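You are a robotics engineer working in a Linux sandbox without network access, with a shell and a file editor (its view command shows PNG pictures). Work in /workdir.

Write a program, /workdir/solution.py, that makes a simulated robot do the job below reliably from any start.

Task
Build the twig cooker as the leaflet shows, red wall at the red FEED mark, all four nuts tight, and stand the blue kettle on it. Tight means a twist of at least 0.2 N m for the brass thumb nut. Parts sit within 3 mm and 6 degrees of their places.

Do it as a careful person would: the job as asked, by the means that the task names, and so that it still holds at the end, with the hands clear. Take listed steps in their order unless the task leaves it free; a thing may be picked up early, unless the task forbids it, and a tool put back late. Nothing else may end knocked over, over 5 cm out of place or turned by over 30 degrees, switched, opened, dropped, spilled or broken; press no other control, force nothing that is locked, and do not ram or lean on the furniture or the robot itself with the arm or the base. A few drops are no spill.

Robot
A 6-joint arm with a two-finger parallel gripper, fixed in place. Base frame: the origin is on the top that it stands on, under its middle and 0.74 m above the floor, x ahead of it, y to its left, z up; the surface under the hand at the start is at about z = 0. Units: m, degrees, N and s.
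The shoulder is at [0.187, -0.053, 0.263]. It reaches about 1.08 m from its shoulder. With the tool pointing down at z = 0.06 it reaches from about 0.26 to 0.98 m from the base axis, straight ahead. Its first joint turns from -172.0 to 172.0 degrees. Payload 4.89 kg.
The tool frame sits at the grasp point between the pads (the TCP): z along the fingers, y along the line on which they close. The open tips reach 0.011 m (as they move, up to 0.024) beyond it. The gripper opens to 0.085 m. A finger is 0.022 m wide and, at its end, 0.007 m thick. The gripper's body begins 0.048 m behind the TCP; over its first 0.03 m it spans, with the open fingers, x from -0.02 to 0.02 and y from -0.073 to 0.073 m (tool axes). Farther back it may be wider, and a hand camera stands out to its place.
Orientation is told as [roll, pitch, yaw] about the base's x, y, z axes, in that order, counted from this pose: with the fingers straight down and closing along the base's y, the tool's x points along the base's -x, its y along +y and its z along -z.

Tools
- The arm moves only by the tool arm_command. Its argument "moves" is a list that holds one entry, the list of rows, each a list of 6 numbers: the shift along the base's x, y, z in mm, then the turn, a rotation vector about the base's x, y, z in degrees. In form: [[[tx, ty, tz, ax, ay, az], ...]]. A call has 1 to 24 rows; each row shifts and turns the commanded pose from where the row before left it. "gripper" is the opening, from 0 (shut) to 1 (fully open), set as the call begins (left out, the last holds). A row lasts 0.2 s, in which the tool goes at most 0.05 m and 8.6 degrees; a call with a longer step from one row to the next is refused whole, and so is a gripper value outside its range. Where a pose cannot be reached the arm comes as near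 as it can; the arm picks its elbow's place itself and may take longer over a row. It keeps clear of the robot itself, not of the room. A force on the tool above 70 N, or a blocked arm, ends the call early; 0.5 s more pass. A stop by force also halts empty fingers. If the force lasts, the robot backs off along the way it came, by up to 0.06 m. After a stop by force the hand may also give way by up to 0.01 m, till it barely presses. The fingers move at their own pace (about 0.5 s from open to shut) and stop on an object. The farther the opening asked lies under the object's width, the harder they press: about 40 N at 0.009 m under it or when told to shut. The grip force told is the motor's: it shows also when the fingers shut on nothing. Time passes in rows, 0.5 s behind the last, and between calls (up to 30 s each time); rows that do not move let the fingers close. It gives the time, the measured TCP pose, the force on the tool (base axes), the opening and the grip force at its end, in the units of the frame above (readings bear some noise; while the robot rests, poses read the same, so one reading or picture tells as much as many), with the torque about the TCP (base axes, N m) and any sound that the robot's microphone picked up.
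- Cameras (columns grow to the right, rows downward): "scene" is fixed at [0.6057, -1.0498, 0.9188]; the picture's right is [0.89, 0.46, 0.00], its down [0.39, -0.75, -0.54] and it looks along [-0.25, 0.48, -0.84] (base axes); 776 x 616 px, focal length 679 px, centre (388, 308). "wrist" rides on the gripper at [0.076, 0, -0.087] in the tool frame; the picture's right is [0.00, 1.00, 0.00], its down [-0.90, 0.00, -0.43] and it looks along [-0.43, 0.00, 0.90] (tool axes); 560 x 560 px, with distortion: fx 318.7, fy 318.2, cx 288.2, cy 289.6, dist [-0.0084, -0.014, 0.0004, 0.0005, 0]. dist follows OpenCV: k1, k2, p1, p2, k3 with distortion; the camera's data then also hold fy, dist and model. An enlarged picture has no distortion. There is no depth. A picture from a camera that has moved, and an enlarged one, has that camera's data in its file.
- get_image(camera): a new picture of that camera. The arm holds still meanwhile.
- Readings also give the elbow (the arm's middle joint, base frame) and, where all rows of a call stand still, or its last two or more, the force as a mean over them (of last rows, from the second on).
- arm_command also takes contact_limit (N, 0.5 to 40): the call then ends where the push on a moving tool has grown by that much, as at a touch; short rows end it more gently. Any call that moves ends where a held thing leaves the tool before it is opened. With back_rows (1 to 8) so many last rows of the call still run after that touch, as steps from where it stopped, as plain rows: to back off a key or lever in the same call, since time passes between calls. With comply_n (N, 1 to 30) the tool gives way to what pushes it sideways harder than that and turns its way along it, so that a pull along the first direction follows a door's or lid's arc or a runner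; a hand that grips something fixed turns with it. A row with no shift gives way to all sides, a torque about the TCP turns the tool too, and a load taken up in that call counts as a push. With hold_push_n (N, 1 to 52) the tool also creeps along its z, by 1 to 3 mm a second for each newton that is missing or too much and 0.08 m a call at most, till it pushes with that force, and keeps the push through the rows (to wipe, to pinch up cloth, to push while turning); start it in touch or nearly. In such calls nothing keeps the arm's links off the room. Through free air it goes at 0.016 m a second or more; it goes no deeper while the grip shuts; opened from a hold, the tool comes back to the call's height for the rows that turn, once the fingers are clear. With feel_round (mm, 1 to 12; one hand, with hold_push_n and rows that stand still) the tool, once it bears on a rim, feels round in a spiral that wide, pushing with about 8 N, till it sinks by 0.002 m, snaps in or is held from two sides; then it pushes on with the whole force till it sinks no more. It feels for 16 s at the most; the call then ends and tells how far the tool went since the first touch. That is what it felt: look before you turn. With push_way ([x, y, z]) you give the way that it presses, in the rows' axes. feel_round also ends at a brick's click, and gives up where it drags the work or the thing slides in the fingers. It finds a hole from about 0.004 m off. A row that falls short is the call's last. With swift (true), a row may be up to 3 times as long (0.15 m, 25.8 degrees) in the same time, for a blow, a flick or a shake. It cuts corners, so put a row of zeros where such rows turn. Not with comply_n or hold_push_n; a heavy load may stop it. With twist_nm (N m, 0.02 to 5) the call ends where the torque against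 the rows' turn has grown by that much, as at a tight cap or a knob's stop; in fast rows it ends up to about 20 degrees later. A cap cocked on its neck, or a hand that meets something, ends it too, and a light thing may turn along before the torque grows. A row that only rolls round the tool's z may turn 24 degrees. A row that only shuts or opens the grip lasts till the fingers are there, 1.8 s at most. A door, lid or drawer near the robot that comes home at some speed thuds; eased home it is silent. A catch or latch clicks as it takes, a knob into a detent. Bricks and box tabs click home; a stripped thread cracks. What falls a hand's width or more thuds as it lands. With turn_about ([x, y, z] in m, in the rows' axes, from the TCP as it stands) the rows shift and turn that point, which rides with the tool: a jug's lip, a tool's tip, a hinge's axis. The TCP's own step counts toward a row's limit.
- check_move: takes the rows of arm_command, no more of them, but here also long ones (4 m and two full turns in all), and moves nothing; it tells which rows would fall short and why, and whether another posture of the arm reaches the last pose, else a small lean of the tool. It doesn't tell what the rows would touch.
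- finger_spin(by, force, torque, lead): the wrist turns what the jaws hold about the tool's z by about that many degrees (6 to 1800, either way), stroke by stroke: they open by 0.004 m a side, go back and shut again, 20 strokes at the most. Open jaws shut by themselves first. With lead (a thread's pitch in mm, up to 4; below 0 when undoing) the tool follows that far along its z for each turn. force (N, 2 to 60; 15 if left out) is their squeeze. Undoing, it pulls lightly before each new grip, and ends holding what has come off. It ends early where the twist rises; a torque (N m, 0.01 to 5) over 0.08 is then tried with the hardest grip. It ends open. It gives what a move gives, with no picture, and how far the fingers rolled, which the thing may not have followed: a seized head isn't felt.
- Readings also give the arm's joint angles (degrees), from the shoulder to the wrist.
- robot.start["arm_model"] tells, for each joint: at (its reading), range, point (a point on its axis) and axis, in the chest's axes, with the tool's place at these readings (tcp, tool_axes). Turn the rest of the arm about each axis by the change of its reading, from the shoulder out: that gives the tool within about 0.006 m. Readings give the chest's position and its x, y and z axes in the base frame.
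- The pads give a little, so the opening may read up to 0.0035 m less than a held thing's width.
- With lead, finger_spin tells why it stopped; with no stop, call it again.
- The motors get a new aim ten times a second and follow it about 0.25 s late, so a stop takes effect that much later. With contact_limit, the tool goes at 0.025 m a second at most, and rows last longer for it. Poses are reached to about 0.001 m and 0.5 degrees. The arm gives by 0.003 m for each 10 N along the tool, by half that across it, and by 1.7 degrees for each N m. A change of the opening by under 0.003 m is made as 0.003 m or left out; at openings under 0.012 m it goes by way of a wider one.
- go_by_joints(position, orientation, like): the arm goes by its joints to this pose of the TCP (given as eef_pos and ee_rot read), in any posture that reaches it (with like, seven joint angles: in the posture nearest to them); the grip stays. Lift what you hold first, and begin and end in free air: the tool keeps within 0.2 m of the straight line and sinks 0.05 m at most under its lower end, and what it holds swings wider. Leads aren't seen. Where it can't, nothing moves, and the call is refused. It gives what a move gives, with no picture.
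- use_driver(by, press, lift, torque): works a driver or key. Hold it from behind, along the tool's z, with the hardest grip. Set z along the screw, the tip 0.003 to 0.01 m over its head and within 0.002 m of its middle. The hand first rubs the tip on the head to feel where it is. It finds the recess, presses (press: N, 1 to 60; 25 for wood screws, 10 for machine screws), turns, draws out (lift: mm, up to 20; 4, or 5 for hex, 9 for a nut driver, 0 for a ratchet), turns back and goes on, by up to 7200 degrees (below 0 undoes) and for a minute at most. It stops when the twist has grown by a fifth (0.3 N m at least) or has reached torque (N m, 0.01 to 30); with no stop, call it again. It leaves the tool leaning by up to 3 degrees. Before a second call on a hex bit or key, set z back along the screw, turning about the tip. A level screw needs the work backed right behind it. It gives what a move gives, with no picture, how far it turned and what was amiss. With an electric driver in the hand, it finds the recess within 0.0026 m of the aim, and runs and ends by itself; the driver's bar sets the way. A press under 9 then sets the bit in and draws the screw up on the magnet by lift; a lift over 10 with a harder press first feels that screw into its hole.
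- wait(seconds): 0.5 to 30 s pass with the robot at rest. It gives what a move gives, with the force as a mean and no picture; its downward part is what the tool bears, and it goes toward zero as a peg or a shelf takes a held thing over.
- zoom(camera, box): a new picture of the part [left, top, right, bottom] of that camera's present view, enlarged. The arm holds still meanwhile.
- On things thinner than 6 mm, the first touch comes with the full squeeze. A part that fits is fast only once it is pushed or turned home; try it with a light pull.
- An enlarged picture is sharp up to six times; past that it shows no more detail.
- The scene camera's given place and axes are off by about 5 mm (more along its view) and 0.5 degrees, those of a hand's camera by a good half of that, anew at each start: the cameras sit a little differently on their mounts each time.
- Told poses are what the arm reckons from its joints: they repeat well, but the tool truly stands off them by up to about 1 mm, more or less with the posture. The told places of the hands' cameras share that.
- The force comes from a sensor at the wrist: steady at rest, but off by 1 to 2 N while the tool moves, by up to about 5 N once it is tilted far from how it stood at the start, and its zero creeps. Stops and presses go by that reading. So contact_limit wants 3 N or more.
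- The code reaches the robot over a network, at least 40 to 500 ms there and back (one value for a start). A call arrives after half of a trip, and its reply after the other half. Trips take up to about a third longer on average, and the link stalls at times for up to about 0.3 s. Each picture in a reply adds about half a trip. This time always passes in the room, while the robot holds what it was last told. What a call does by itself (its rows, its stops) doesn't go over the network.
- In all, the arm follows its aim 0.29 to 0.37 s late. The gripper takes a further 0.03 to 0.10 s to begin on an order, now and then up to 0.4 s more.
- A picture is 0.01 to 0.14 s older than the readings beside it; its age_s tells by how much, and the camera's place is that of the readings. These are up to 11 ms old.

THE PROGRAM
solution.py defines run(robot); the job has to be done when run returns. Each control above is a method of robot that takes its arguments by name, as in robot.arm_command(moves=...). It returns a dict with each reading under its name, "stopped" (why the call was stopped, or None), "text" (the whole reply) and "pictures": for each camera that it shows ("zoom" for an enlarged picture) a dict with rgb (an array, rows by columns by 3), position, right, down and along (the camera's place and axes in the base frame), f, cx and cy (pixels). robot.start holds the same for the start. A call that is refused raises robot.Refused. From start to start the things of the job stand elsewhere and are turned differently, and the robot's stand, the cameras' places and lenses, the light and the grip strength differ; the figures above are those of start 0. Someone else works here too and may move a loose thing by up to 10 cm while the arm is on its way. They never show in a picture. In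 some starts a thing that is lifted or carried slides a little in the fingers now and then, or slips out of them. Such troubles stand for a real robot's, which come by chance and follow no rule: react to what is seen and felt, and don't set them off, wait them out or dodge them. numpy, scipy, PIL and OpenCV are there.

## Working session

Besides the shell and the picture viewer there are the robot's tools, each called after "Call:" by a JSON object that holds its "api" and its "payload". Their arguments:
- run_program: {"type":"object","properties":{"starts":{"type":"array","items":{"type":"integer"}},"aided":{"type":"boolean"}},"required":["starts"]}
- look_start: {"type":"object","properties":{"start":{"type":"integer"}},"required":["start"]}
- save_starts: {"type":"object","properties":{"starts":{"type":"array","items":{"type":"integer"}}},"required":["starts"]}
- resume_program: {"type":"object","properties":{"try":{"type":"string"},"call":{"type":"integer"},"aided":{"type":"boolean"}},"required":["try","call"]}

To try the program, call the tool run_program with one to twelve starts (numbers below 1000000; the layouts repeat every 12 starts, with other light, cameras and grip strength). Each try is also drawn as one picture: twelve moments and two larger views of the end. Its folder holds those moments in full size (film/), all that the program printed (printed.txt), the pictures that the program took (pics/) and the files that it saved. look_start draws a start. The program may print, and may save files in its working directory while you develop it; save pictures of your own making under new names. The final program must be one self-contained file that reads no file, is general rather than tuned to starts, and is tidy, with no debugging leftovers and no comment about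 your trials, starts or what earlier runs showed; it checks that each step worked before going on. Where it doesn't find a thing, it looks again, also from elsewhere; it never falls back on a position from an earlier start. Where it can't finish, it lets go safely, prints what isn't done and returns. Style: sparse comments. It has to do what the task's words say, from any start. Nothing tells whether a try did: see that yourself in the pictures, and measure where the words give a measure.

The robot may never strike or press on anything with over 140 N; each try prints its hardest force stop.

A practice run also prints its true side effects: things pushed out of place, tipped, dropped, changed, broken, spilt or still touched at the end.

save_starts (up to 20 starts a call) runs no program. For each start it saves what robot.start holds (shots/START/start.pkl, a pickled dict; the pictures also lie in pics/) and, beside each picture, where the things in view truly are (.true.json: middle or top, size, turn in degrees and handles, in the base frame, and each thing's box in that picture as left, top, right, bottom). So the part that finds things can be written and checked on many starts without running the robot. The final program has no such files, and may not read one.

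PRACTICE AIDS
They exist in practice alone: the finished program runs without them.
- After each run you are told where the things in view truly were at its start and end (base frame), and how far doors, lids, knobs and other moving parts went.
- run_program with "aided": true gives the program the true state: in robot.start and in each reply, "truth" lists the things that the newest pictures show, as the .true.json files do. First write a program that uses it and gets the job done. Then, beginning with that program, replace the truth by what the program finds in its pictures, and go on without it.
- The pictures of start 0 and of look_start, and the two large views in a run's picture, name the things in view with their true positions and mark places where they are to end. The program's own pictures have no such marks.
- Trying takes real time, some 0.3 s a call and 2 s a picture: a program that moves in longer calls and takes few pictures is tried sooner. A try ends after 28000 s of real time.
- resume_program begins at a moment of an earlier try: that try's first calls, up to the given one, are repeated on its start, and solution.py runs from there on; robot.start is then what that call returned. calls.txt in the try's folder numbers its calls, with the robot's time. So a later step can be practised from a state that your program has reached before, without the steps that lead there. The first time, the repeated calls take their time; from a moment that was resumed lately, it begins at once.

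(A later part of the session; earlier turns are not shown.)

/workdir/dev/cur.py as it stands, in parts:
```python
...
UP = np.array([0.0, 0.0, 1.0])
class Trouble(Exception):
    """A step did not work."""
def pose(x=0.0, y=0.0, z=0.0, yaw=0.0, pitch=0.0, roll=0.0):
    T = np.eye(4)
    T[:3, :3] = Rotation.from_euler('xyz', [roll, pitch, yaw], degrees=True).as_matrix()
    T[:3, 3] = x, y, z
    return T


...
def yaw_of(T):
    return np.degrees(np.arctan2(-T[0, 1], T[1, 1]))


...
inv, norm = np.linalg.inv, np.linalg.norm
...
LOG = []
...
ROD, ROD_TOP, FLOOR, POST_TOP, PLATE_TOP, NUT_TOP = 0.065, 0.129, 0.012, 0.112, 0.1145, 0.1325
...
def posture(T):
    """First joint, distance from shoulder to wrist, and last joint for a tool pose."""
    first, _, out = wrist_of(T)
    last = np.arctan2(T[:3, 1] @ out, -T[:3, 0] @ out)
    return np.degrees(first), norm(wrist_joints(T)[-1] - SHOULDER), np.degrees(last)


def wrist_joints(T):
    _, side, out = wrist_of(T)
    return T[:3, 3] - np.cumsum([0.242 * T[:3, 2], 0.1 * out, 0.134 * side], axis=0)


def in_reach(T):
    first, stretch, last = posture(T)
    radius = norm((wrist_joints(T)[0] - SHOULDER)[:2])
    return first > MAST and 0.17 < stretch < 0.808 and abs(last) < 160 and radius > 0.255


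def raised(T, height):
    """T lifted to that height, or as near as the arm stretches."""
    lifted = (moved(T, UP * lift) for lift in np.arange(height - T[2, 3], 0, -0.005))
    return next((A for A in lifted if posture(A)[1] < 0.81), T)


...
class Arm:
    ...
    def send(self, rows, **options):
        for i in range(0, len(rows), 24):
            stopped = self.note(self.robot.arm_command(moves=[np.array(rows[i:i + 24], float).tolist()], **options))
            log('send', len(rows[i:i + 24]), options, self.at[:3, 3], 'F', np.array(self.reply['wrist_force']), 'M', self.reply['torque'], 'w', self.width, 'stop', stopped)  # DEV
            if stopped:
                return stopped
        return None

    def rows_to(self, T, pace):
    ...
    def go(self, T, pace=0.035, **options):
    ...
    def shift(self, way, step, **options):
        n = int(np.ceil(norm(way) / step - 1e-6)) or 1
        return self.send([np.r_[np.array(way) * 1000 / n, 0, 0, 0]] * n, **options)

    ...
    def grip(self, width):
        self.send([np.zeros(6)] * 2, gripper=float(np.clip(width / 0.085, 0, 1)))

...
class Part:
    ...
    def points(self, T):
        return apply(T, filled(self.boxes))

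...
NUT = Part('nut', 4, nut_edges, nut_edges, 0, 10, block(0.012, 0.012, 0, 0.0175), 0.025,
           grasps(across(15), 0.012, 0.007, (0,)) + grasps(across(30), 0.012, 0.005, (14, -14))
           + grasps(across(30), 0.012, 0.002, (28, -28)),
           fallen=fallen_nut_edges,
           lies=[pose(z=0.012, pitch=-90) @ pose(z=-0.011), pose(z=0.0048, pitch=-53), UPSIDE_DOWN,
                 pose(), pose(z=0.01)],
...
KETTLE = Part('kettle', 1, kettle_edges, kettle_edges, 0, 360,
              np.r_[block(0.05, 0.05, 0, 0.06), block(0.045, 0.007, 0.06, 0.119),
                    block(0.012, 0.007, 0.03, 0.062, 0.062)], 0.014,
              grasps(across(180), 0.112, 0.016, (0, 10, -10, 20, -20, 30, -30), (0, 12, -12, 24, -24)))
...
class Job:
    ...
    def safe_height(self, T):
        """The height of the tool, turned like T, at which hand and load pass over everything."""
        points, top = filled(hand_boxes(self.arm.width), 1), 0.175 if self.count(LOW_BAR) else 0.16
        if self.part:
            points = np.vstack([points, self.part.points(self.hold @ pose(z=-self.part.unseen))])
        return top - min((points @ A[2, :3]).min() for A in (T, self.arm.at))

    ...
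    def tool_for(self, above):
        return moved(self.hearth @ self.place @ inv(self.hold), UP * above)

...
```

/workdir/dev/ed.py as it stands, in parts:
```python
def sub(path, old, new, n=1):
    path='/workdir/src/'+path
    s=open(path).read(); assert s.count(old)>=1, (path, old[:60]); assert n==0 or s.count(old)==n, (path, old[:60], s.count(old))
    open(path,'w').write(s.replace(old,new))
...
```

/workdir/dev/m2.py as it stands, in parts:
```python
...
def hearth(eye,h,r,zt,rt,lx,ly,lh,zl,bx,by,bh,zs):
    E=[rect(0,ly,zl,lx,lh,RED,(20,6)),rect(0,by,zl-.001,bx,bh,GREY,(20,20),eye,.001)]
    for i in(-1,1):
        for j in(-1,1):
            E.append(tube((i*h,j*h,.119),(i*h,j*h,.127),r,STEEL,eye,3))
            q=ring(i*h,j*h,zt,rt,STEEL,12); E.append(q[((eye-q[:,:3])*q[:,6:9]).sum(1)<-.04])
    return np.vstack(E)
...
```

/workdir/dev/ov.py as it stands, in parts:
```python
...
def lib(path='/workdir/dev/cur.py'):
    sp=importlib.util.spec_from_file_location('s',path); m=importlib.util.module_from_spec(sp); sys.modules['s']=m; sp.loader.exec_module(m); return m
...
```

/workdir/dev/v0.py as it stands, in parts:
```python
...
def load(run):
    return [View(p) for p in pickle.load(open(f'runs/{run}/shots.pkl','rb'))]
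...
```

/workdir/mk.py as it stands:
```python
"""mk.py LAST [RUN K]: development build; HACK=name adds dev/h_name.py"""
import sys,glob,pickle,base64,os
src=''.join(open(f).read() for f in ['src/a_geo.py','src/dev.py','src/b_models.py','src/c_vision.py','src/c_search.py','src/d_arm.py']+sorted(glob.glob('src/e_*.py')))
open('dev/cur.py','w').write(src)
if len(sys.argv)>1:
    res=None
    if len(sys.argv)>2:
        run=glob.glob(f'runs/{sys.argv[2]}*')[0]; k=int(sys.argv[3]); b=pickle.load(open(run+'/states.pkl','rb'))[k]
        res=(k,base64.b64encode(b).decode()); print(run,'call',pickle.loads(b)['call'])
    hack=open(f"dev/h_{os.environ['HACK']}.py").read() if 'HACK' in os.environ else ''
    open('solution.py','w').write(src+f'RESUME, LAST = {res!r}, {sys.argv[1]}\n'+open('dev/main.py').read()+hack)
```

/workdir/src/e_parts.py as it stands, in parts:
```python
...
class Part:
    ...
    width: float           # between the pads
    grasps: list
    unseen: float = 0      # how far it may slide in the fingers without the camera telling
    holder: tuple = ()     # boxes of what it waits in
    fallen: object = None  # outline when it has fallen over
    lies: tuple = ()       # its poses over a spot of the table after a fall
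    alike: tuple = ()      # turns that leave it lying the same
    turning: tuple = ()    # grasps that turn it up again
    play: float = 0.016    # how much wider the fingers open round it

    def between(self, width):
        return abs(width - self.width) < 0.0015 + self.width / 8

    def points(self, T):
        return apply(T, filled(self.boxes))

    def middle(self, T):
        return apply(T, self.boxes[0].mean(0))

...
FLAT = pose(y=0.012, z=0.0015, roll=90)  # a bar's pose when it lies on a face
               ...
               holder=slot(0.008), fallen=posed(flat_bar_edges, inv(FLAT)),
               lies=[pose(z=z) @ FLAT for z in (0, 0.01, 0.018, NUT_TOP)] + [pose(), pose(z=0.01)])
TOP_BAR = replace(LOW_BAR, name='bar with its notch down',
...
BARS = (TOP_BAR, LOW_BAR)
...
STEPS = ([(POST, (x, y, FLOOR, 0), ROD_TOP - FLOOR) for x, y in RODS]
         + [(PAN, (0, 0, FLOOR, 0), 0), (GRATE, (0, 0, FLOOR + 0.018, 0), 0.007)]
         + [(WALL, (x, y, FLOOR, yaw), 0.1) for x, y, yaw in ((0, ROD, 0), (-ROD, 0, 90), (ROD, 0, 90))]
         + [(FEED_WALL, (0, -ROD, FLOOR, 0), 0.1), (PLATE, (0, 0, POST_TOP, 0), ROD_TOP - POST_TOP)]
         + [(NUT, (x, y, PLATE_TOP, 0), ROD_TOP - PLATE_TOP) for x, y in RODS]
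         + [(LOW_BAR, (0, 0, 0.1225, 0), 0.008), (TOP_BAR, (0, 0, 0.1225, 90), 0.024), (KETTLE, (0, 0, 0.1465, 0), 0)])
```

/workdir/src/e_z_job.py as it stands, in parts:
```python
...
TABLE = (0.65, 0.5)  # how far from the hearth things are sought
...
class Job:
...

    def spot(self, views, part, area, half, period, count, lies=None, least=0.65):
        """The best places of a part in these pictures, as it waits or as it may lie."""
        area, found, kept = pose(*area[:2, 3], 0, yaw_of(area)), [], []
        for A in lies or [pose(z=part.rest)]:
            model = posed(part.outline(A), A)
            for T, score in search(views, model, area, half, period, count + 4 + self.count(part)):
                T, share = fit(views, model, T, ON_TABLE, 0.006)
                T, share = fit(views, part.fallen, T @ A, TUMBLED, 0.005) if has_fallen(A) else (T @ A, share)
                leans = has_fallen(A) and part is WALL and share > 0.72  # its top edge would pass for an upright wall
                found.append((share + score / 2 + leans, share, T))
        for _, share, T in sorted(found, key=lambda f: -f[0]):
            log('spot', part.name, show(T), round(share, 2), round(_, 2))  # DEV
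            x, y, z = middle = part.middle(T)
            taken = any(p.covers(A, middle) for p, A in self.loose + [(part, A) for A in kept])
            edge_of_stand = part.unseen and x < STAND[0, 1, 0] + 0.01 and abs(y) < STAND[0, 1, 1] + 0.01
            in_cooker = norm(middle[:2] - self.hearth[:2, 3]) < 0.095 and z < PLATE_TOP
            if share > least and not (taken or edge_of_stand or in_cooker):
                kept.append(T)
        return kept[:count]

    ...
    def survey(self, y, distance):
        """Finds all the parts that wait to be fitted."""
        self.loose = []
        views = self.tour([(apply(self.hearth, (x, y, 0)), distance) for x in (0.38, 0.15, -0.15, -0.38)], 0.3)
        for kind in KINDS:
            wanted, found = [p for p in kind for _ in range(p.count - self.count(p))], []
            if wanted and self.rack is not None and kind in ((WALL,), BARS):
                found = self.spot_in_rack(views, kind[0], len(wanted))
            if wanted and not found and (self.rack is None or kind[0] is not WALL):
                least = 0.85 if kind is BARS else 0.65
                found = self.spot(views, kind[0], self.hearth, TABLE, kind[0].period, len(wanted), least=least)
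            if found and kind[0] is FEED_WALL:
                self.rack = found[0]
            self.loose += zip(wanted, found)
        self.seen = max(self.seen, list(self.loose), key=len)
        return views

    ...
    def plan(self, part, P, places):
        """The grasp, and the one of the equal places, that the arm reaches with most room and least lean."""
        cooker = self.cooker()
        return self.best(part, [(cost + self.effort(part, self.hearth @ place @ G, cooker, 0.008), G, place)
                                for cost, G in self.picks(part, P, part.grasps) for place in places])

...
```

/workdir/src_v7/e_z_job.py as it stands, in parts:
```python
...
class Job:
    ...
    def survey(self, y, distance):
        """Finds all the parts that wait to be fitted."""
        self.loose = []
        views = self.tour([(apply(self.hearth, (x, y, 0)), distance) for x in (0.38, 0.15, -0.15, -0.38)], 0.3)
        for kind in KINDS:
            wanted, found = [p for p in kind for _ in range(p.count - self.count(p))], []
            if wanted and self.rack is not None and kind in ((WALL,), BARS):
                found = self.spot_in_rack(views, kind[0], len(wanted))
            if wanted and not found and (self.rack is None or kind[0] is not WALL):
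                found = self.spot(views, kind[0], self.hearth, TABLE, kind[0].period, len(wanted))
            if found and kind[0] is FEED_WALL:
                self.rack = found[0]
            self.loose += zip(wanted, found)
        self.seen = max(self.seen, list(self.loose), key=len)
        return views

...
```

```bash
cd /workdir && python - <<'EOF'
import sys; sys.path.insert(0,'dev')
from ed import *
sub('e_parts.py', """    play: float = 0.016    # how much wider the fingers open round it
""", """    play: float = 0.016    # how much wider the fingers open round it
    least: float = 0.65    # share of its outline that a search has to meet
""")
sub('e_parts.py', """               lies=[pose(z=z) @ FLAT for z in (0, 0.01, 0.018, NUT_TOP)] + [pose(), pose(z=0.01)])""",
"""               lies=[pose(z=z) @ FLAT for z in (0, 0.01, 0.018, NUT_TOP)] + [pose(), pose(z=0.01)], least=0.85)""")
sub('e_z_job.py', "lies=None, least=0.65):", "lies=None, least=0):")
sub('e_z_job.py', "if share > least and not (taken", "if share > max(least, part.least) and not (taken")
sub('e_z_job.py', """                least = 0.85 if kind is BARS else 0.65
                found = self.spot(views, kind[0], self.hearth, TABLE, kind[0].period, len(wanted), least=least)
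""", """                found = self.spot(views, kind[0], self.hearth, TABLE, kind[0].period, len(wanted))
""")
EOF
python mk.py; python - <<'EOF'
import sys,pickle,glob; sys.path.insert(0,'/workdir/dev')
from ov import lib
S=lib(); import numpy as np
class R:
    start=dict(ee_rot=[0,0,0],eef_pos=[0.4,0,0.3],grip_width=0.08)
for n in range(204,216):
    st=pickle.load(open(f'/workdir/runs/024_start{n}/states.pkl','rb'))
    if 15 not in st: print(n,'no 15'); continue
    s=pickle.loads(st[15]); by={p.name:p for p in S.PARTS}
    job=S.Job(R); job.hearth=s['hearth']; job.seen=[(by[a],T) for a,T in s.get('seen',[])]
    job.loose,job.built=([(by[a],T) for a,T in s[k]] for k in ('loose','built'))
    out=[]
    for part,k in ((S.LOW_BAR,15),(S.TOP_BAR,16)):
        shelf=S.pose(0,-S.ROD-0.003,S.NUT_TOP); fold=S.pose(roll=-30)
        job.origin=job.hearth@shelf@S.FLAT
        places=[S.pose(*S.STEPS[k][1])@S.pose(yaw=t) for t in (0,180)]
        try:
            G,_=job.plan(part,job.origin@fold,places); out.append((S.LOG[-1].split('plan')[1][:40], np.round(S.posture(job.origin@fold@G),2)))
        except S.Trouble as e: out.append(str(e))
    print(n%12, job.hearth[:2,3].round(2), round(S.yaw_of(job.hearth)), out)
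EOF
```

```text
0 [ 0.27 -0.52] 85 [(' bar with its notch up 39.85 (0.00 0.00 ', array([-57.58,   0.66,  56.63])), (' bar with its notch down 40.16 (-21.00 0', array([-58.56,   0.68,  55.68]))]
1 [ 0.3  -0.52] 75 [(' bar with its notch up 39.96 (0.00 0.00 ', array([-58.65,   0.73,  64.73])), (' bar with its notch down 40.13 (-21.00 0', array([-59.74,   0.74,  63.87]))]
2 [ 0.5 -0.3] 9 [(' bar with its notch up 40.16 (0.00 0.00 ', array([-60.44,   0.71, -79.18])), (' bar with its notch down 40.03 (21.00 0.', array([-58.98,   0.72, -78.36]))]
3 [0.54 0.11] 47 [(' bar with its notch up 40.15 (0.00 0.00 ', array([-18.76,   0.65, -77.23])), (' bar with its notch down 40.08 (21.00 0.', array([-17.2 ,   0.66, -76.34]))]
4 [ 0.3  -0.54] 83 [(' bar with its notch up 39.87 (0.00 0.00 ', array([-56.52,   0.71,  59.4 ])), (' bar with its notch down 40.12 (-21.00 0', array([-57.51,   0.73,  58.51]))]
5 [0.54 0.16] 40 [(' bar with its notch up 40.01 (0.00 0.00 ', array([-17.41,   0.61, -72.5 ])), (' bar with its notch down 40.06 (21.00 0.', array([-15.9 ,   0.63, -71.53]))]
6 [ 0.31 -0.52] 96 [(' bar with its notch up 39.78 (0.00 0.00 ', array([-52.19,   0.65,  50.68])), (' bar with its notch down 40.16 (-21.00 0', array([-53.04,   0.66,  49.73]))]
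7 [ 0.31 -0.53] 97 [(' bar with its notch up 39.76 (0.00 0.00 ', array([-52.92,   0.66,  49.62])), (' bar with its notch down 40.14 (-21.00 0', array([-53.74,   0.67,  48.69]))]
8 [ 0.28 -0.52] 77 [(' bar with its notch up 39.92 (0.00 0.00 ', array([-58.46,   0.71,  63.01])), (' bar with its notch down 40.13 (-21.00 0', array([-59.54,   0.72,  62.12]))]
9 [ 0.28 -0.53] 104 [(' bar with its notch up 39.73 (0.00 0.00 ', array([-53.67,   0.59,  39.6 ])), (' bar with its notch down 40.11 (-21.00 0', array([-54.34,   0.61,  38.66]))]
10 [ 0.28 -0.54] 85 [(' bar with its notch up 39.85 (0.00 0.00 ', array([-57.6 ,   0.69,  57.07])), (' bar with its notch down 40.14 (-21.00 0', array([-58.55,   0.71,  56.16]))]
11 [ 0.3  -0.52] 115 [(' bar with its notch up 39.68 (0.00 0.00 ', array([-49.85,   0.53,  28.23])), (' bar with its notch down 39.98 (-21.00 0', array([-50.33,   0.55,  27.41]))]
```

```bash
cd /workdir && cat runs/035_start508/printed.txt | cut -c1-220; head -3 runs/035_start508/calls.txt | cut -c1-300; cat dev/off.py | head -30; ls -la runs/035_start508
```

```text
the grate is not in the fingers as it should be; trying again
the grate is not in the fingers as it should be; trying again
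the arm did not get to [ 0.482 -0.669  0.189]: stopped in row 6: the held thing left the tool; the commanded pose is now the measured one; trying again
the arm did not get to [ 0.446 -0.722  0.024]: stopped in row 7: the force on the tool changed by as much as was asked; the commanded pose now lies on the row's line, as far along as the tool got; trying again
the arm did not get to [ 0.446 -0.722  0.025]: stopped in row 8: the force on the tool changed by as much as was asked; the commanded pose now lies on the row's line, as far along as the tool got; trying again
the arm did not get to [ 0.446 -0.722  0.024]: stopped in row 8: the force on the tool changed by as much as was asked; the commanded pose now lies on the row's line, as far along as the tool got; trying again
the nut had fallen over; trying again
the arm did not get to [ 0.471 -0.275  0.055]: stopped in row 6: the arm was blocked (forearm on something outside); the commanded pose is now the measured one; trying again
the arm did not get to [ 0.472 -0.276  0.056]: stopped in row 6: the arm was blocked; the commanded pose is now the measured one; trying again
the arm did not get to [ 0.472 -0.275  0.189]: stopped in row 15: the held thing left the tool; the commanded pose is now the measured one; trying again
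the nut had fallen over; trying again
the arm did not get to [ 0.472 -0.275  0.055]: stopped in row 6: the arm was blocked; the commanded pose is now the measured one; trying again
the arm did not get to [ 0.472 -0.275  0.188]: stopped in row 11: the held thing left the tool; the commanded pose is now the measured one; trying again
the nut had fallen over
giving up. Not done: nut, bar with its notch up, bar with its notch down, kettle
1 1.5 s arm_command
2 1.6 s get_image
3 6.5 s arm_command
"""views of a run of the clean program"""
import sys,json,cv2,numpy as np
sys.path.insert(0,'/workdir/dev'); from ov import *; from pc import pics
S=lib()
def load(run):
    P=pics(run)
    def V(k,mount=np.eye(4)):
        d=json.load(open(P[k][:-3]+'json')); d['rgb']=cv2.imread(P[k])[...,::-1].copy()
        v=S.View(d,mount); tool=v.told@S.inv(S.CAMERA)
        return v.past(tool,S.hand_boxes(0.018)[:-2])
    ks=sorted(P); ks=[k for k in ks if 'scene' not in P[k]]
    sc=[k for k in P if 'scene' in P[k]][0]
    H=S.search([V(sc)],S.base_edges,np.eye(4),(1,1),360,1)[0][0]
    H,_=S.fit([V(ks[0])],S.base_edges,S.search([V(ks[0])],S.base_edges,H,(.15,.15),360,1)[0][0],S.ON_TABLE,.006)
    H,sh,mount=S.fit([V(k) for k in ks[1:7]],S.hearth_edges,H,(0.01,0.01,0.001,0.05,0.05,3),0.008,np.eye(4))
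    print('hearth',S.show(H),sh)
    return P,H,(lambda k:V(k,mount))
total 1460
drwxr-xr-x   2 agent agent    4096 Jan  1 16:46 .
drwxr-xr-x 164 agent agent    4096 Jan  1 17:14 ..
-rw-r--r--   1 agent agent   16673 Jan  1  1970 calls.txt
-rw-r--r--   1 agent agent 1395807 Jan  1  1970 film.png
-rw-r--r--   1 agent agent    1853 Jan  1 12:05 printed.txt
-rw-r--r--   1 agent agent   62536 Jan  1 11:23 solution.py
```

```bash
cd /workdir && python - <<'EOF'
import sys; sys.path.insert(0,'/workdir/dev')
from ov import lib
S=lib(); import numpy as np
K=S.KETTLE.points(S.pose(0.271,-0.122,0,167))
for yaw in range(0,360,15):
  for lean in (52,-52):
    T=S.pose(0.472,-0.275,0.055,yaw)@S.pose(pitch=-lean)@S.DOWN
    if not S.in_reach(T): continue
    J=S.wrist_joints(T)
    if J[:,2].min()<0.08: continue
    w=J[-1]-S.SHOULDER; d=np.linalg.norm(w); a,b=0.425,0.392
    x=(a*a-b*b+d*d)/2/d; u=w/d; up=S.UP-u*u[2]; up/=np.linalg.norm(up)
    E=S.SHOULDER+u*x+up*np.sqrt(a*a-x*x)
    seg=np.linspace(J[-1],E,30)
    dj=np.linalg.norm(K-J[:,None],axis=2).min(); df=np.linalg.norm(K-seg[:,None],axis=2).min()
    if df<0.12: print(yaw,lean,J[-1].round(3),'joints',round(dj,3),'forearm',round(df,3))
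EOF
```

```text
75 -52 [ 0.374 -0.165  0.177] joints 0.088 forearm 0.088
90 -52 [ 0.332 -0.158  0.15 ] joints 0.041 forearm 0.041
105 -52 [ 0.287 -0.159  0.134] joints 0.03 forearm 0.03
150 -52 [ 0.157 -0.182  0.13 ] joints 0.012 forearm 0.092
255 52 [ 0.374 -0.165  0.177] joints 0.088 forearm 0.088
270 52 [ 0.332 -0.158  0.15 ] joints 0.041 forearm 0.041
285 52 [ 0.287 -0.159  0.134] joints 0.03 forearm 0.03
300 52 [ 0.239 -0.165  0.127] joints 0.043 forearm 0.043
315 52 [ 0.193 -0.173  0.125] joints 0.03 forearm 0.063
330 52 [ 0.157 -0.182  0.13 ] joints 0.012 forearm 0.092
```

```bash
cd /workdir && for d in runs/*; do if [ -f $d/log.txt ]; then awk -v d=$(basename $d) '/CHECKPOINT/{k=$NF} /hold vs nominal/{t0=$2; c0=$1} /TROUBLE.*left the tool/{print d, "step", k, "grasp", c0, t0, $0}' $d/log.txt | cut -c1-200; elif [ -f $d/printed.txt ]; then grep -H "left the tool" $d/printed.txt | cut -c6-150; fi; done
```

```text
012_start28 step 3 grasp [100 183s] [101 186s] TROUBLE stopped in row 8: the held thing left the tool; the commanded pose is now the measured one
012_start30 step 5 grasp [180 359s] [183 365s] TROUBLE the arm did not get to [ 0.417 -0.127  0.196]: stopped in row 6: the held thing left the tool; the commanded pose is now the measured one
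012_start33 step 0 grasp [30 63s] [33 70s] TROUBLE the arm did not get to [ 0.204 -0.86   0.253]: stopped in row 1: the held thing left the tool; the commanded pose is now the measured one
020_start101 step 11 grasp [334 601s] [337 605s] TROUBLE the arm did not get to [ 0.615 -0.013  0.189]: stopped in row 6: the held thing left the tool; the commanded pose is now the measured one
020_start101 step 14 grasp [505 953s] [508 957s] TROUBLE the arm did not get to [0.7   0.067 0.189]: stopped in row 6: the held thing left the tool; the commanded pose is now the measured one
020_start102 step 2 grasp [90 161s] [91 164s] TROUBLE stopped in row 8: the held thing left the tool; the commanded pose is now the measured one
020_start102 step 5 grasp [179 322s] [183 329s] TROUBLE the arm did not get to [ 0.312 -0.522  0.198]: stopped in row 5: the held thing left the tool; the commanded pose is now the measured one
020_start102 step 14 grasp [531 1045s] [535 1052s] TROUBLE the arm did not get to [ 0.383 -0.578  0.189]: stopped in row 5: the held thing left the tool; the commanded pose is now the measured one
020_start103 step 14 grasp [491 919s] [494 923s] TROUBLE the arm did not get to [ 0.497 -0.613  0.19 ]: stopped in row 6: the held thing left the tool; the commanded pose is now the measured one
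020_start103 step 15 grasp [575 1076s] [578 1080s] TROUBLE the arm did not get to [ 0.479 -0.706  0.21 ]: stopped in row 6: the held thing left the tool; the commanded pose is now the measured one
020_start104 step 4 grasp [138 256s] [141 261s] TROUBLE the arm did not get to [ 0.477 -0.292  0.191]: stopped in row 5: the held thing left the tool; the commanded pose is now the measured one
020_start107 step 6 grasp [263 467s] [264 469s] TROUBLE stopped in row 8: the held thing left the tool; the commanded pose is now the measured one
020_start108 step 12 grasp [387 711s] [388 713s] TROUBLE stopped in row 8: the held thing left the tool; the commanded pose is now the measured one
022_start132 step 5 grasp [283 622s] [287 631s] TROUBLE the arm did not get to [ 0.266 -0.516  0.196]: stopped in row 8: the held thing left the tool; the commanded pose is now the measured one
022_start135 step 2 grasp [133 230s] [134 233s] TROUBLE stopped in row 8: the held thing left the tool; the commanded pose is now the measured one
022_start135 step 7 grasp [342 589s] [345 593s] TROUBLE the arm did not get to [0.359 0.009 0.28 ]: stopped in row 6: the held thing left the tool; the commanded pose is now the measured one
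023_start140 step 14 grasp [756 1483s] [760 1494s] TROUBLE the arm did not get to [ 0.44  -0.335  0.054]: stopped in row 6: the held thing left the tool; the commanded pose is now the measured one
023_start150 step 13 grasp [544 1060s] [547 1067s] TROUBLE the arm did not get to [ 0.508 -0.565  0.198]: stopped in row 10: the held thing left the tool; the commanded pose is now the measured one
024_start205 step 1 grasp [61 124s] [62 126s] TROUBLE stopped in row 8: the held thing left the tool; the commanded pose is now the measured one
024_start208 step 5 grasp [162 300s] [165 305s] TROUBLE the arm did not get to [ 0.457 -0.167  0.197]: stopped in row 6: the held thing left the tool; the commanded pose is now the measured one
024_start210 step 10 grasp [333 624s] [336 629s] TROUBLE the arm did not get to [ 0.199 -0.285  0.19 ]: stopped in row 6: the held thing left the tool; the commanded pose is now the measured one
024_start210 step 11 grasp [392 723s] [393 724s] TROUBLE stopped in row 6: the held thing left the tool; the commanded pose is now the measured one
024_start211 step 12 grasp [401 742s] [404 746s] TROUBLE the arm did not get to [ 0.42  -0.398  0.192]: stopped in row 4: the held thing left the tool; the commanded pose is now the measured one
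025_start300/printed.txt:stopped in row 6: the held thing left the tool; the commanded pose is now the measured one; trying again
025_start305/printed.txt:the arm did not get to [0.76  0.498 0.295]: stopped in row 6: the held thing left the tool; the commanded pose is now th
025_start306/printed.txt:the arm did not get to [ 0.313 -0.521  0.197]: stopped in row 9: the held thing left the tool; the commanded pose is now
025_start306/printed.txt:stopped in row 8: the held thing left the tool; the commanded pose is now the measured one; trying again
025_start306/printed.txt:the arm did not get to [ 0.473 -0.432  0.19 ]: stopped in row 6: the held thing left the tool; the commanded pose is now
025_start306/printed.txt:the arm did not get to [ 0.418 -0.112  0.186]: stopped in row 24: the held thing left the tool; the commanded pose is no
025_start306/printed.txt:stopped in row 6: the held thing left the tool; the commanded pose is now the measured one; trying again
025_start309/printed.txt:the arm did not get to [ 0.444 -0.746  0.209]: stopped in row 5: the held thing left the tool; the commanded pose is now
025_start311/printed.txt:the arm did not get to [ 0.239 -0.1    0.295]: stopped in row 5: the held thing left the tool; the commanded pose is now
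029_start316 step 10 grasp [330 647s] [331 650s] TROUBLE stopped in row 8: the held thing left the tool; the commanded pose is now the measured one
030_start413/printed.txt:stopped in row 8: the held thing left the tool; the commanded pose is now the measured one; trying again
030_start414/printed.txt:the arm did not get to [ 0.415 -0.128  0.197]: stopped in row 5: the held thing left the tool; the commanded pose is now
030_start414/printed.txt:the arm did not get to [ 0.313 -0.521  0.197]: stopped in row 11: the held thing left the tool; the commanded pose is no
030_start416/printed.txt:the arm did not get to [ 0.46  -0.423  0.19 ]: stopped in row 5: the held thing left the tool; the commanded pose is now
030_start416/printed.txt:the arm did not get to [ 0.461 -0.422  0.191]: stopped in row 6: the held thing left the tool; the commanded pose is now
030_start418/printed.txt:stopped in row 8: the held thing left the tool; the commanded pose is now the measured one; trying again
030_start418/printed.txt:the arm did not get to [ 0.341 -0.607  0.254]: stopped in row 6: the held thing left the tool; the commanded pose is now
030_start419/printed.txt:the arm did not get to [ 0.502 -0.541  0.19 ]: stopped in row 6: the held thing left the tool; the commanded pose is now
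032_start419 step 11 grasp [371 706s] [374 711s] TROUBLE the arm did not get to [ 0.506 -0.42   0.189]: stopped in row 6: the held thing left the tool; the commanded pose is now the measured one
035_start504/printed.txt:the arm did not get to [ 0.287 -0.517  0.226]: stopped in row 5: the held thing left the tool; the commanded pose is now
035_start508/printed.txt:the arm did not get to [ 0.482 -0.669  0.189]: stopped in row 6: the held thing left the tool; the commanded pose is now
035_start508/printed.txt:the arm did not get to [ 0.472 -0.275  0.189]: stopped in row 15: the held thing left the tool; the commanded pose is no
035_start508/printed.txt:the arm did not get to [ 0.472 -0.275  0.188]: stopped in row 11: the held thing left the tool; the commanded pose is no
035_start509/printed.txt:the arm did not get to [0.637 0.032 0.191]: stopped in row 6: the held thing left the tool; the commanded pose is now th
035_start509/printed.txt:the arm did not get to [0.53  0.061 0.192]: stopped in row 5: the held thing left the tool; the commanded pose is now th
035_start510/printed.txt:stopped in row 7: the held thing left the tool; the commanded pose is now the measured one; trying again
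039_start206 step 16 grasp [750 1405s] [751 1407s] TROUBLE stopped in row 7: the held thing left the tool; the commanded pose is now the measured one
```

```bash
cd /workdir && cat > dev/h_slip.py <<'EOF'
def HACK(job):
    arm, real = job.arm, job.aim
    rng = np.random.default_rng(int(abs(job.robot.start['eef_pos'][0]) * 1e5))
    todo = {11 + int(rng.integers(0, 4)), 15, 16}

    def aim(entry):
        k, part = len(job.built), job.part
        if k in todo:
            todo.remove(k)
            T = job.tool_for(entry + 0.03 + part.unseen)
            top, opening = job.safe_height(T), (part.width + 0.005) / 0.085
            if rng.random() < (0.75 if part is NUT else 0.4):
                arm.shift(UP * rng.uniform(0, 0.05), 0.03)
                if part is not NUT:
                    arm.shift(job.origin[:3, 1] * rng.uniform(-0.012, 0.012), 0.01)
                arm.shift(UP * (top - arm.at[2, 3]), 0.03, gripper=opening)
                how = 'rise'
            else:
                arm.go(raised(arm.at, top))
                rows = arm.rows_to(raised(T, top), 0.035)
                n = int(rng.integers(0, 3))
                if n:
                    arm.send(rows[:n])
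                arm.send(rows[n:n + 5], gripper=opening)
                how = f'carry {n}'
            arm.grip(0)
            raise Trouble(f'DROP {how}')
        return real(entry)
    job.aim = aim
EOF
HACK=slip python mk.py 18
```

```text
(no output)
```

Call:
{"api": "run_program", "payload": {"starts": [540,541,542,543,544,545,546,547,548,549,550,551], "aided": true}}

```text
start 540: the program ran to its end; ended at 4658 s after 2501 calls; force stops 0; side effects: twig bar0 on the floor; picture: runs/040_start540/film.png
truly, at the start (base frame, m): cooker hearth middle [0.278, -0.517, 0.065], turned 85.0 degrees; grooved post middle [0.353, -0.955, 0.062], turned 62.0 degrees; grooved post middle [0.377, -0.911, 0.062], turned 62.0 degrees; grooved post middle [0.292, -0.922, 0.062], turned 62.0 degrees; grooved post middle [0.315, -0.878, 0.062], turned 62.0 degrees; feed wall middle [0.393, -0.727, 0.06], turned 86.0 degrees; vented wall middle [0.343, -0.723, 0.06], turned 86.0 degrees; vented wall middle [0.293, -0.719, 0.06], turned 86.0 degrees; vented wall middle [0.243, -0.715, 0.06], turned 86.0 degrees; ash pan middle [0.446, -0.292, 0.012], turned 84.0 degrees; fire grate middle [0.448, -0.118, 0.014], turned 95.0 degrees; top plate middle [0.239, -0.276, 0.01], turned 87.0 degrees; pot bar middle [0.493, -0.735, 0.022], turned 86.0 degrees; pot bar middle [0.444, -0.731, 0.022], turned 86.0 degrees; blue billy kettle middle [0.198, -0.107, 0.06], turned 167.0 degrees; brass thumb nut middle [0.503, -0.608, 0.009], turned 83.0 degrees
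truly, at the end (base frame, m): cooker hearth middle [0.277, -0.516, 0.065], turned 85.0 degrees; grooved post middle [0.325, -0.586, 0.062], turned -4.0 degrees; grooved post middle [0.337, -0.456, 0.062], turned 85.0 degrees; grooved post middle [0.207, -0.445, 0.062], turned 84.0 degrees; grooved post middle [0.196, -0.575, 0.062], turned 85.0 degrees; feed wall middle [0.331, -0.52, 0.062], turned 85.0 degrees; vented wall middle [0.272, -0.451, 0.062], turned 175.0 degrees; vented wall middle [0.26, -0.581, 0.062], turned 175.0 degrees; ash pan middle [0.266, -0.516, 0.024], turned 55.0 degrees; fire grate middle [0.266, -0.515, 0.044], turned 85.0 degrees; top plate middle [0.266, -0.515, 0.121], turned 85.0 degrees; pot bar middle [0.749, -0.783, -0.736], turned 47.0 degrees; pot bar middle [0.443, -0.731, 0.022], turned 86.0 degrees; blue billy kettle middle [0.198, -0.107, 0.06], turned 167.0 degrees; brass thumb nut middle [0.326, -0.585, 0.124], turned -62.0 degrees; brass thumb nut middle [0.336, -0.456, 0.124], turned 24.0 degrees
DROP carry 0; trying again
the nut is not in its place; trying again
the nut had fallen over; trying again
the nut had fallen over; trying again
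the arm did not get to [ 0.476 -0.365  0.189]: stopped in row 6: the held thing left the tool; the commanded pose is now the measured one; trying again
the nut had fallen over; trying again
the nut had fallen over; trying again
DROP carry 0; trying again
the bar with its notch up is not to be found; trying again
the bar with its notch up is not to be found; trying again
the bar with its notch up is not to be found; trying again
the bar with its notch up is not to be found; trying again
the bar with its notch up is not to be found; trying again
the bar with its notch up is not to be found; trying again
the bar with its notch up is not to be found; trying again
the bar with its notch up is not to be found; trying again
the bar with its notch up is not to be found; trying again
the bar with its notch up is not to be found; trying again
the bar with its notch up is not to be found; trying again
the bar with its notch up is not to be found; trying again
the bar with its notch up is not to be found; trying again
the bar with its notch up is not to be found; trying again
the bar with its notch up is not to be found; trying again
the bar with its notch up is not to be found; trying again
the bar with its notch up is not to be found; trying again
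the bar with its notch up is not to be found; trying again
the bar with its notch up is not to be found
^^^^^^^^^^^^^^
  File "solution.py", line 1438, in persist
    raise Trouble('giving up')
<run_path>.Trouble: giving up

start 541: the program ran to its end; ended at 4058 s after 2125 calls; force stops 0; side effects: twig bar1 on the floor; picture: runs/040_start541/film.png
truly, at the start (base frame, m): cooker hearth middle [0.309, -0.528, 0.065], turned 75.0 degrees; grooved post middle [0.358, -0.946, 0.062], turned 81.0 degrees; grooved post middle [0.366, -0.897, 0.062], turned 81.0 degrees; grooved post middle [0.289, -0.936, 0.062], turned 81.0 degrees; grooved post middle [0.297, -0.886, 0.062], turned 81.0 degrees; feed wall middle [0.385, -0.761, 0.06], turned 92.0 degrees; vented wall middle [0.335, -0.763, 0.06], turned 92.0 degrees; vented wall middle [0.285, -0.764, 0.06], turned 92.0 degrees; vented wall middle [0.235, -0.766, 0.06], turned 92.0 degrees; ash pan middle [0.429, -0.313, 0.012], turned 73.0 degrees; fire grate middle [0.429, -0.127, 0.014], turned 85.0 degrees; top plate middle [0.261, -0.284, 0.01], turned 92.0 degrees; pot bar middle [0.486, -0.758, 0.022], turned 92.0 degrees; pot bar middle [0.436, -0.76, 0.022], turned 92.0 degrees; blue billy kettle middle [0.25, -0.092, 0.06], turned 161.0 degrees; brass thumb nut middle [0.496, -0.598, 0.009], turned 87.0 degrees
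truly, at the end (base frame, m): cooker hearth middle [0.309, -0.527, 0.065], turned 74.0 degrees; grooved post middle [0.343, -0.605, 0.062], turned -15.0 degrees; grooved post middle [0.253, -0.444, 0.062], turned 74.0 degrees; grooved post middle [0.378, -0.479, 0.062], turned 74.0 degrees; grooved post middle [0.217, -0.57, 0.062], turned 75.0 degrees; feed wall middle [0.361, -0.543, 0.062], turned 74.0 degrees; vented wall middle [0.315, -0.461, 0.062], turned 164.0 degrees; vented wall middle [0.279, -0.587, 0.062], turned 165.0 degrees; vented wall middle [0.235, -0.507, 0.062], turned 75.0 degrees; ash pan middle [0.298, -0.525, 0.024], turned 17.0 degrees; fire grate middle [0.299, -0.525, 0.044], turned 74.0 degrees; top plate middle [0.298, -0.524, 0.121], turned 165.0 degrees; pot bar middle [0.298, -0.524, 0.135], turned 75.0 degrees; pot bar middle [0.763, -0.653, -0.736], turned 3.0 degrees; blue billy kettle middle [0.25, -0.092, 0.06], turned 161.0 degrees; brass thumb nut middle [0.343, -0.605, 0.124], turned 55.0 degrees
DROP carry 1; trying again
the nut is not in its place; trying again
DROP rise; trying again
the bar with its notch up had fallen over; trying again
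DROP carry 1; trying again
the bar with its notch down is not to be found; trying again
the bar with its notch down is out of reach; trying again
the bar with its notch down is not to be found; trying again
the bar with its notch down is not where it was; trying again
the bar with its notch down is not where it was; trying again
the fallen bar is not where it was; trying again
the bar with its notch down is not to be found; trying again
the bar with its notch down is not where it was; trying again
the camera cannot be brought over [ 0.37 -1.14 -0.01]; trying again
the bar with its notch down is not where it was; trying again
the bar with its notch down is not where it was; trying again
the fallen bar is not where it was; trying again
the bar with its notch down is not to be found; trying again
the bar with its notch down is not where it was; trying again
the fallen bar is not where it was; trying again
the bar with its notch down is not to be found; trying again
the bar with its notch down is not where it was; trying again
the fallen bar is not where it was; trying again
the bar with its notch down is not where it was
^^^^^^^^^^^^^^
  File "solution.py", line 1438, in persist
    raise Trouble('giving up')
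<run_path>.Trouble: giving up

start 542: the program ran to its end; ended at 1436 s after 703 calls; force stops 0; side effects: none; picture: runs/040_start542/film.png
truly, at the start (base frame, m): cooker hearth middle [0.506, -0.31, 0.065], turned 8.0 degrees; grooved post middle [0.083, -0.489, 0.062], turned 9.0 degrees; grooved post middle [0.133, -0.481, 0.062], turned 9.0 degrees; grooved post middle [0.072, -0.42, 0.062], turned 9.0 degrees; grooved post middle [0.121, -0.412, 0.062], turned 9.0 degrees; feed wall middle [0.241, -0.401, 0.06], turned 3.0 degrees; vented wall middle [0.238, -0.351, 0.06], turned 3.0 degrees; vented wall middle [0.235, -0.302, 0.06], turned 3.0 degrees; vented wall middle [0.232, -0.252, 0.06], turned 3.0 degrees; ash pan middle [0.684, -0.443, 0.012], turned 2.0 degrees; fire grate middle [0.835, -0.45, 0.014], turned 12.0 degrees; top plate middle [0.713, -0.235, 0.01], turned -1.0 degrees; pot bar middle [0.246, -0.502, 0.022], turned 3.0 degrees; pot bar middle [0.243, -0.452, 0.022], turned 3.0 degrees; blue billy kettle middle [0.89, -0.28, 0.06], turned 72.0 degrees; brass thumb nut middle [0.36, -0.416, 0.009], turned 6.0 degrees
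truly, at the end (base frame, m): cooker hearth middle [0.505, -0.309, 0.065], turned 8.0 degrees; grooved post middle [0.578, -0.352, 0.062], turned 98.0 degrees; grooved post middle [0.449, -0.372, 0.062], turned 10.0 degrees; grooved post middle [0.43, -0.243, 0.062], turned 98.0 degrees; grooved post middle [0.559, -0.224, 0.062], turned 9.0 degrees; feed wall middle [0.514, -0.361, 0.062], turned 8.0 degrees; vented wall middle [0.569, -0.288, 0.062], turned -82.0 degrees; vented wall middle [0.439, -0.306, 0.062], turned -82.0 degrees; vented wall middle [0.495, -0.233, 0.062], turned 8.0 degrees; fire grate middle [0.504, -0.298, 0.044], turned 9.0 degrees; top plate middle [0.504, -0.298, 0.121], turned 8.0 degrees; pot bar middle [0.505, -0.297, 0.135], turned 9.0 degrees; pot bar middle [0.279, -0.48, 0.016], turned 1.0 degrees; blue billy kettle middle [0.89, -0.28, 0.06], turned 72.0 degrees; brass thumb nut middle [0.43, -0.243, 0.124], turned -37.0 degrees; brass thumb nut middle [0.449, -0.372, 0.124], turned -60.0 degrees
DROP rise; trying again
the nut had fallen over; trying again
the nut had fallen over; trying again
DROP rise; trying again
DROP carry 0; trying again
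(inv(T), eye)), T)
                              ~~~~~^^^^^^^^^^^^^^^^^^^^
TypeError: 'NoneType' object is not callable

start 543: the program ran to its end; ended at 1550 s after 801 calls; force stops 0; side effects: none; picture: runs/040_start543/film.png
truly, at the start (base frame, m): cooker hearth middle [0.554, 0.098, 0.065], turned 47.0 degrees; grooved post middle [0.33, -0.225, 0.062], turned 49.0 degrees; grooved post middle [0.362, -0.187, 0.062], turned 49.0 degrees; grooved post middle [0.276, -0.179, 0.062], turned 49.0 degrees; grooved post middle [0.309, -0.141, 0.062], turned 49.0 degrees; feed wall middle [0.419, -0.069, 0.06], turned 37.0 degrees; vented wall middle [0.389, -0.029, 0.06], turned 37.0 degrees; vented wall middle [0.359, 0.011, 0.06], turned 37.0 degrees; vented wall middle [0.329, 0.051, 0.06], turned 37.0 degrees; ash pan middle [0.821, 0.166, 0.012], turned 49.0 degrees; fire grate middle [0.872, 0.338, 0.014], turned 20.0 degrees; top plate middle [0.66, 0.303, 0.01], turned 48.0 degrees; pot bar middle [0.48, -0.15, 0.022], turned 37.0 degrees; pot bar middle [0.45, -0.11, 0.022], turned 37.0 degrees; blue billy kettle middle [0.728, 0.491, 0.06], turned 135.0 degrees; brass thumb nut middle [0.606, -0.088, 0.009], turned 35.0 degrees
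truly, at the end (base frame, m): cooker hearth middle [0.554, 0.098, 0.065], turned 47.0 degrees; grooved post middle [0.638, 0.108, 0.062], turned 138.0 degrees; grooved post middle [0.548, 0.014, 0.062], turned 46.0 degrees; grooved post middle [0.543, 0.198, 0.062], turned 138.0 degrees; feed wall middle [0.593, 0.06, 0.062], turned 46.0 degrees; vented wall middle [0.591, 0.154, 0.062], turned -44.0 degrees; vented wall middle [0.501, 0.059, 0.062], turned -44.0 degrees; fire grate middle [0.546, 0.106, 0.044], turned 46.0 degrees; top plate middle [0.545, 0.106, 0.121], turned 46.0 degrees; pot bar middle [0.545, 0.106, 0.135], turned 47.0 degrees; pot bar middle [0.545, 0.107, 0.135], turned -44.0 degrees; blue billy kettle middle [0.553, 0.113, 0.206], turned 47.0 degrees; brass thumb nut middle [0.454, 0.103, 0.124], turned 27.0 degrees; brass thumb nut middle [0.543, 0.198, 0.124], turned -68.0 degrees; brass thumb nut middle [0.548, 0.014, 0.124], turned -106.0 degrees; brass thumb nut middle [0.638, 0.108, 0.124], turned 31.0 degrees
DROP rise; trying again
the nut had fallen over; trying again
the nut had fallen over; trying again
DROP carry 1; trying again
DROP carry 0; trying again

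start 544: the program ran to its end; ended at 2020 s after 1037 calls; force stops 0; side effects: none; picture: runs/040_start544/film.png
truly, at the start (base frame, m): cooker hearth middle [0.316, -0.539, 0.065], turned 83.0 degrees; grooved post middle [0.314, -0.902, 0.062], turned 100.0 degrees; grooved post middle [0.305, -0.852, 0.062], turned 100.0 degrees; grooved post middle [0.245, -0.914, 0.062], turned 100.0 degrees; grooved post middle [0.236, -0.865, 0.062], turned 100.0 degrees; feed wall middle [0.32, -0.722, 0.06], turned 85.0 degrees; vented wall middle [0.27, -0.718, 0.06], turned 85.0 degrees; vented wall middle [0.22, -0.714, 0.06], turned 85.0 degrees; vented wall middle [0.17, -0.71, 0.06], turned 85.0 degrees; ash pan middle [0.409, -0.331, 0.012], turned 91.0 degrees; fire grate middle [0.457, -0.166, 0.014], turned 82.0 degrees; top plate middle [0.226, -0.326, 0.01], turned 88.0 degrees; pot bar middle [0.42, -0.73, 0.022], turned 85.0 degrees; pot bar middle [0.371, -0.726, 0.022], turned 85.0 degrees; blue billy kettle middle [0.271, -0.122, 0.06], turned -170.0 degrees; brass thumb nut middle [0.483, -0.67, 0.009], turned 126.0 degrees
truly, at the end (base frame, m): cooker hearth middle [0.315, -0.538, 0.065], turned 83.0 degrees; grooved post middle [0.361, -0.609, 0.062], turned 83.0 degrees; grooved post middle [0.248, -0.464, 0.062], turned 83.0 degrees; grooved post middle [0.377, -0.48, 0.062], turned 84.0 degrees; grooved post middle [0.232, -0.593, 0.062], turned 82.0 degrees; feed wall middle [0.369, -0.545, 0.062], turned 83.0 degrees; vented wall middle [0.313, -0.472, 0.062], turned 173.0 degrees; vented wall middle [0.297, -0.602, 0.062], turned 173.0 degrees; vented wall middle [0.24, -0.528, 0.062], turned 83.0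 degrees; ash pan middle [0.305, -0.537, 0.024], turned 63.0 degrees; fire grate middle [0.305, -0.536, 0.044], turned 83.0 degrees; top plate middle [0.304, -0.536, 0.121], turned 83.0 degrees; pot bar middle [0.304, -0.538, 0.135], turned 83.0 degrees; pot bar middle [0.297, -0.69, 0.012], turned 89.0 degrees; blue billy kettle middle [0.271, -0.122, 0.06], turned -170.0 degrees; brass thumb nut middle [0.361, -0.609, 0.124], turned 92.0 degrees
 get to [ 0.298 -0.69   0.033]: stopped in row 4: the force on the tool changed by as much as was asked; the commanded pose now lies on the row's line, as far along as the tool got; trying again
the arm did not get to [ 0.298 -0.707  0.033]: stopped in row 5: the force on the tool changed by as much as was asked; the commanded pose now lies on the row's line, as far along as the tool got; trying again
the arm did not get to [ 0.298 -0.674  0.033]: stopped in row 4: the force on the tool changed by as much as was asked; the commanded pose now lies on the row's line, as far along as the tool got; trying again
the arm did not get to [ 0.309 -0.658  0.033]: stopped in row 3: the force on the tool changed by as much as was asked; the commanded pose now lies on the row's line, as far along as the tool got; trying again
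the fallen bar is not where it was; trying again
the arm did not get to [ 0.298 -0.691  0.033]: stopped in row 5: the force on the tool changed by as much as was asked; the commanded pose now lies on the row's line, as far along as the tool got; trying again
the arm did not get to [ 0.297 -0.724  0.033]: stopped in row 5: the force on the tool changed by as much as was asked; the commanded pose now lies on the row's line, as far along as the tool got; trying again
the arm did not get to [ 0.297 -0.741  0.033]: stopped in row 4: the force on the tool changed by as much as was asked; the commanded pose now lies on the row's line, as far along as the tool got; trying again
the arm did not get to [ 0.297 -0.707  0.033]: stopped in row 5: the force on the tool changed by as much as was asked; the commanded pose now lies on the row's line, as far along as the tool got; trying again
the arm did not get to [ 0.298 -0.674  0.033]: stopped in row 3: the force on the tool changed by as much as was asked; the commanded pose now lies on the row's line, as far along as the tool got; trying again
the arm did not get to [ 0.307 -0.658  0.033]: stopped in row 3: the force on the tool changed by as much as was asked; the commanded pose now lies on the row's line, as far along as the tool got; trying again
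the fallen bar is not where it was; trying again
the arm did not get to [ 0.297 -0.74   0.033]: stopped in row 5: the force on the tool changed by as much as was asked; the commanded pose now lies on the row's line, as far along as the tool got
^^^^^^^^^^^^^^
  File "solution.py", line 1438, in persist
    raise Trouble('giving up')
<run_path>.Trouble: giving up

start 545: the program ran to its end; ended at 5254 s after 2577 calls; force stops 0; side effects: none; picture: runs/040_start545/film.png
truly, at the start (base frame, m): cooker hearth middle [0.547, 0.148, 0.065], turned 40.0 degrees; grooved post middle [0.332, -0.212, 0.062], turned 34.0 degrees; grooved post middle [0.373, -0.184, 0.062], turned 34.0 degrees; grooved post middle [0.292, -0.154, 0.062], turned 34.0 degrees; grooved post middle [0.334, -0.126, 0.062], turned 34.0 degrees; feed wall middle [0.439, -0.052, 0.06], turned 44.0 degrees; vented wall middle [0.404, -0.016, 0.06], turned 44.0 degrees; vented wall middle [0.37, 0.02, 0.06], turned 44.0 degrees; vented wall middle [0.335, 0.056, 0.06], turned 44.0 degrees; ash pan middle [0.787, 0.158, 0.012], turned 49.0 degrees; fire grate middle [0.934, 0.323, 0.014], turned 55.0 degrees; top plate middle [0.698, 0.312, 0.01], turned 39.0 degrees; pot bar middle [0.508, -0.125, 0.022], turned 44.0 degrees; pot bar middle [0.474, -0.089, 0.022], turned 44.0 degrees; blue billy kettle middle [0.756, 0.505, 0.06], turned 128.0 degrees; brass thumb nut middle [0.636, 0.032, 0.009], turned 24.0 degrees
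truly, at the end (base frame, m): cooker hearth middle [0.546, 0.149, 0.065], turned 40.0 degrees; grooved post middle [0.63, 0.149, 0.062], turned -140.0 degrees; grooved post middle [0.531, 0.065, 0.062], turned 40.0 degrees; grooved post middle [0.447, 0.165, 0.062], turned 40.0 degrees; grooved post middle [0.547, 0.249, 0.062], turned 130.0 degrees; feed wall middle [0.581, 0.107, 0.062], turned 40.0 degrees; vented wall middle [0.589, 0.199, 0.062], turned -50.0 degrees; vented wall middle [0.489, 0.115, 0.062], turned -50.0 degrees; vented wall middle [0.497, 0.207, 0.062], turned 40.0 degrees; ash pan middle [0.539, 0.157, 0.024], turned 79.0 degrees; fire grate middle [0.539, 0.156, 0.044], turned 40.0 degrees; top plate middle [0.539, 0.157, 0.121], turned 40.0 degrees; pot bar middle [0.539, 0.157, 0.135], turned 40.0 degrees; pot bar middle [0.53, -0.08, 0.015], turned 31.0 degrees; blue billy kettle middle [0.756, 0.505, 0.06], turned 128.0 degrees; brass thumb nut middle [0.547, 0.249, 0.124], turned -50.0 degrees
DROP rise; trying again
DROP rise; trying again
the bar with its notch up had fallen over; trying again
DROP carry 1; trying again
the bar with its notch down is not where it was; trying again
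the arm did not get to [0.595 0.459 0.046]: stopped in row 8: the force on the tool changed by as much as was asked; the commanded pose now lies on the row's line, as far along as the tool got; trying again
the bar with its notch down is not to be found; trying again
the bar with its notch down is not to be found; trying again
the bar with its notch down is not to be found; trying again
the bar with its notch down is not to be found; trying again
the bar with its notch down is not to be found; trying again
the bar with its notch down is not to be found; trying again
the bar with its notch down is not to be found; trying again
the bar with its notch down is not where it was; trying again
the bar with its notch down is not to be found; trying again
the bar with its notch down is not to be found; trying again
the bar with its notch down is not to be found; trying again
the bar with its notch down is not to be found; trying again
the bar with its notch down is not to be found; trying again
the bar with its notch down is not to be found; trying again
the bar with its notch down is not to be found; trying again
the bar with its notch down is not to be found; trying again
the bar with its notch down is not to be found
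^^^^^^^^^^^^^^
  File "solution.py", line 1438, in persist
    raise Trouble('giving up')
<run_path>.Trouble: giving up

start 546: the program ran to its end; ended at 1568 s after 807 calls; force stops 0; side effects: none; picture: runs/040_start546/film.png
truly, at the start (base frame, m): cooker hearth middle [0.324, -0.52, 0.065], turned 97.0 degrees; grooved post middle [0.37, -0.939, 0.062], turned 72.0 degrees; grooved post middle [0.385, -0.891, 0.062], turned 72.0 degrees; grooved post middle [0.303, -0.918, 0.062], turned 72.0 degrees; grooved post middle [0.318, -0.87, 0.062], turned 72.0 degrees; feed wall middle [0.398, -0.741, 0.06], turned 97.0 degrees; vented wall middle [0.349, -0.747, 0.06], turned 97.0 degrees; vented wall middle [0.299, -0.753, 0.06], turned 97.0 degrees; vented wall middle [0.249, -0.76, 0.06], turned 97.0 degrees; ash pan middle [0.462, -0.314, 0.012], turned 85.0 degrees; fire grate middle [0.416, -0.128, 0.014], turned 83.0 degrees; top plate middle [0.239, -0.307, 0.01], turned 107.0 degrees; pot bar middle [0.499, -0.729, 0.022], turned 97.0 degrees; pot bar middle [0.449, -0.735, 0.022], turned 97.0 degrees; blue billy kettle middle [0.24, -0.138, 0.06], turned 179.0 degrees; brass thumb nut middle [0.472, -0.601, 0.009], turned 88.0 degrees
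truly, at the end (base frame, m): cooker hearth middle [0.323, -0.519, 0.065], turned 96.0 degrees; grooved post middle [0.385, -0.578, 0.062], turned 7.0 degrees; grooved post middle [0.37, -0.449, 0.062], turned 97.0 degrees; grooved post middle [0.241, -0.463, 0.062], turned 96.0 degrees; grooved post middle [0.255, -0.592, 0.062], turned 96.0 degrees; feed wall middle [0.377, -0.514, 0.062], turned 96.0 degrees; vented wall middle [0.306, -0.457, 0.062], turned -174.0 degrees; vented wall middle [0.32, -0.585, 0.062], turned -174.0 degrees; vented wall middle [0.248, -0.528, 0.062], turned 96.0 degrees; ash pan middle [0.314, -0.521, 0.024], turned 55.0 degrees; fire grate middle [0.313, -0.52, 0.044], turned 96.0 degrees; top plate middle [0.312, -0.52, 0.121], turned -173.0 degrees; pot bar middle [0.472, -0.738, 0.012], turned 93.0 degrees; pot bar middle [0.448, -0.735, 0.022], turned 98.0 degrees; blue billy kettle middle [0.24, -0.138, 0.06], turned 179.0 degrees; brass thumb nut middle [0.384, -0.578, 0.124], turned 48.0 degrees
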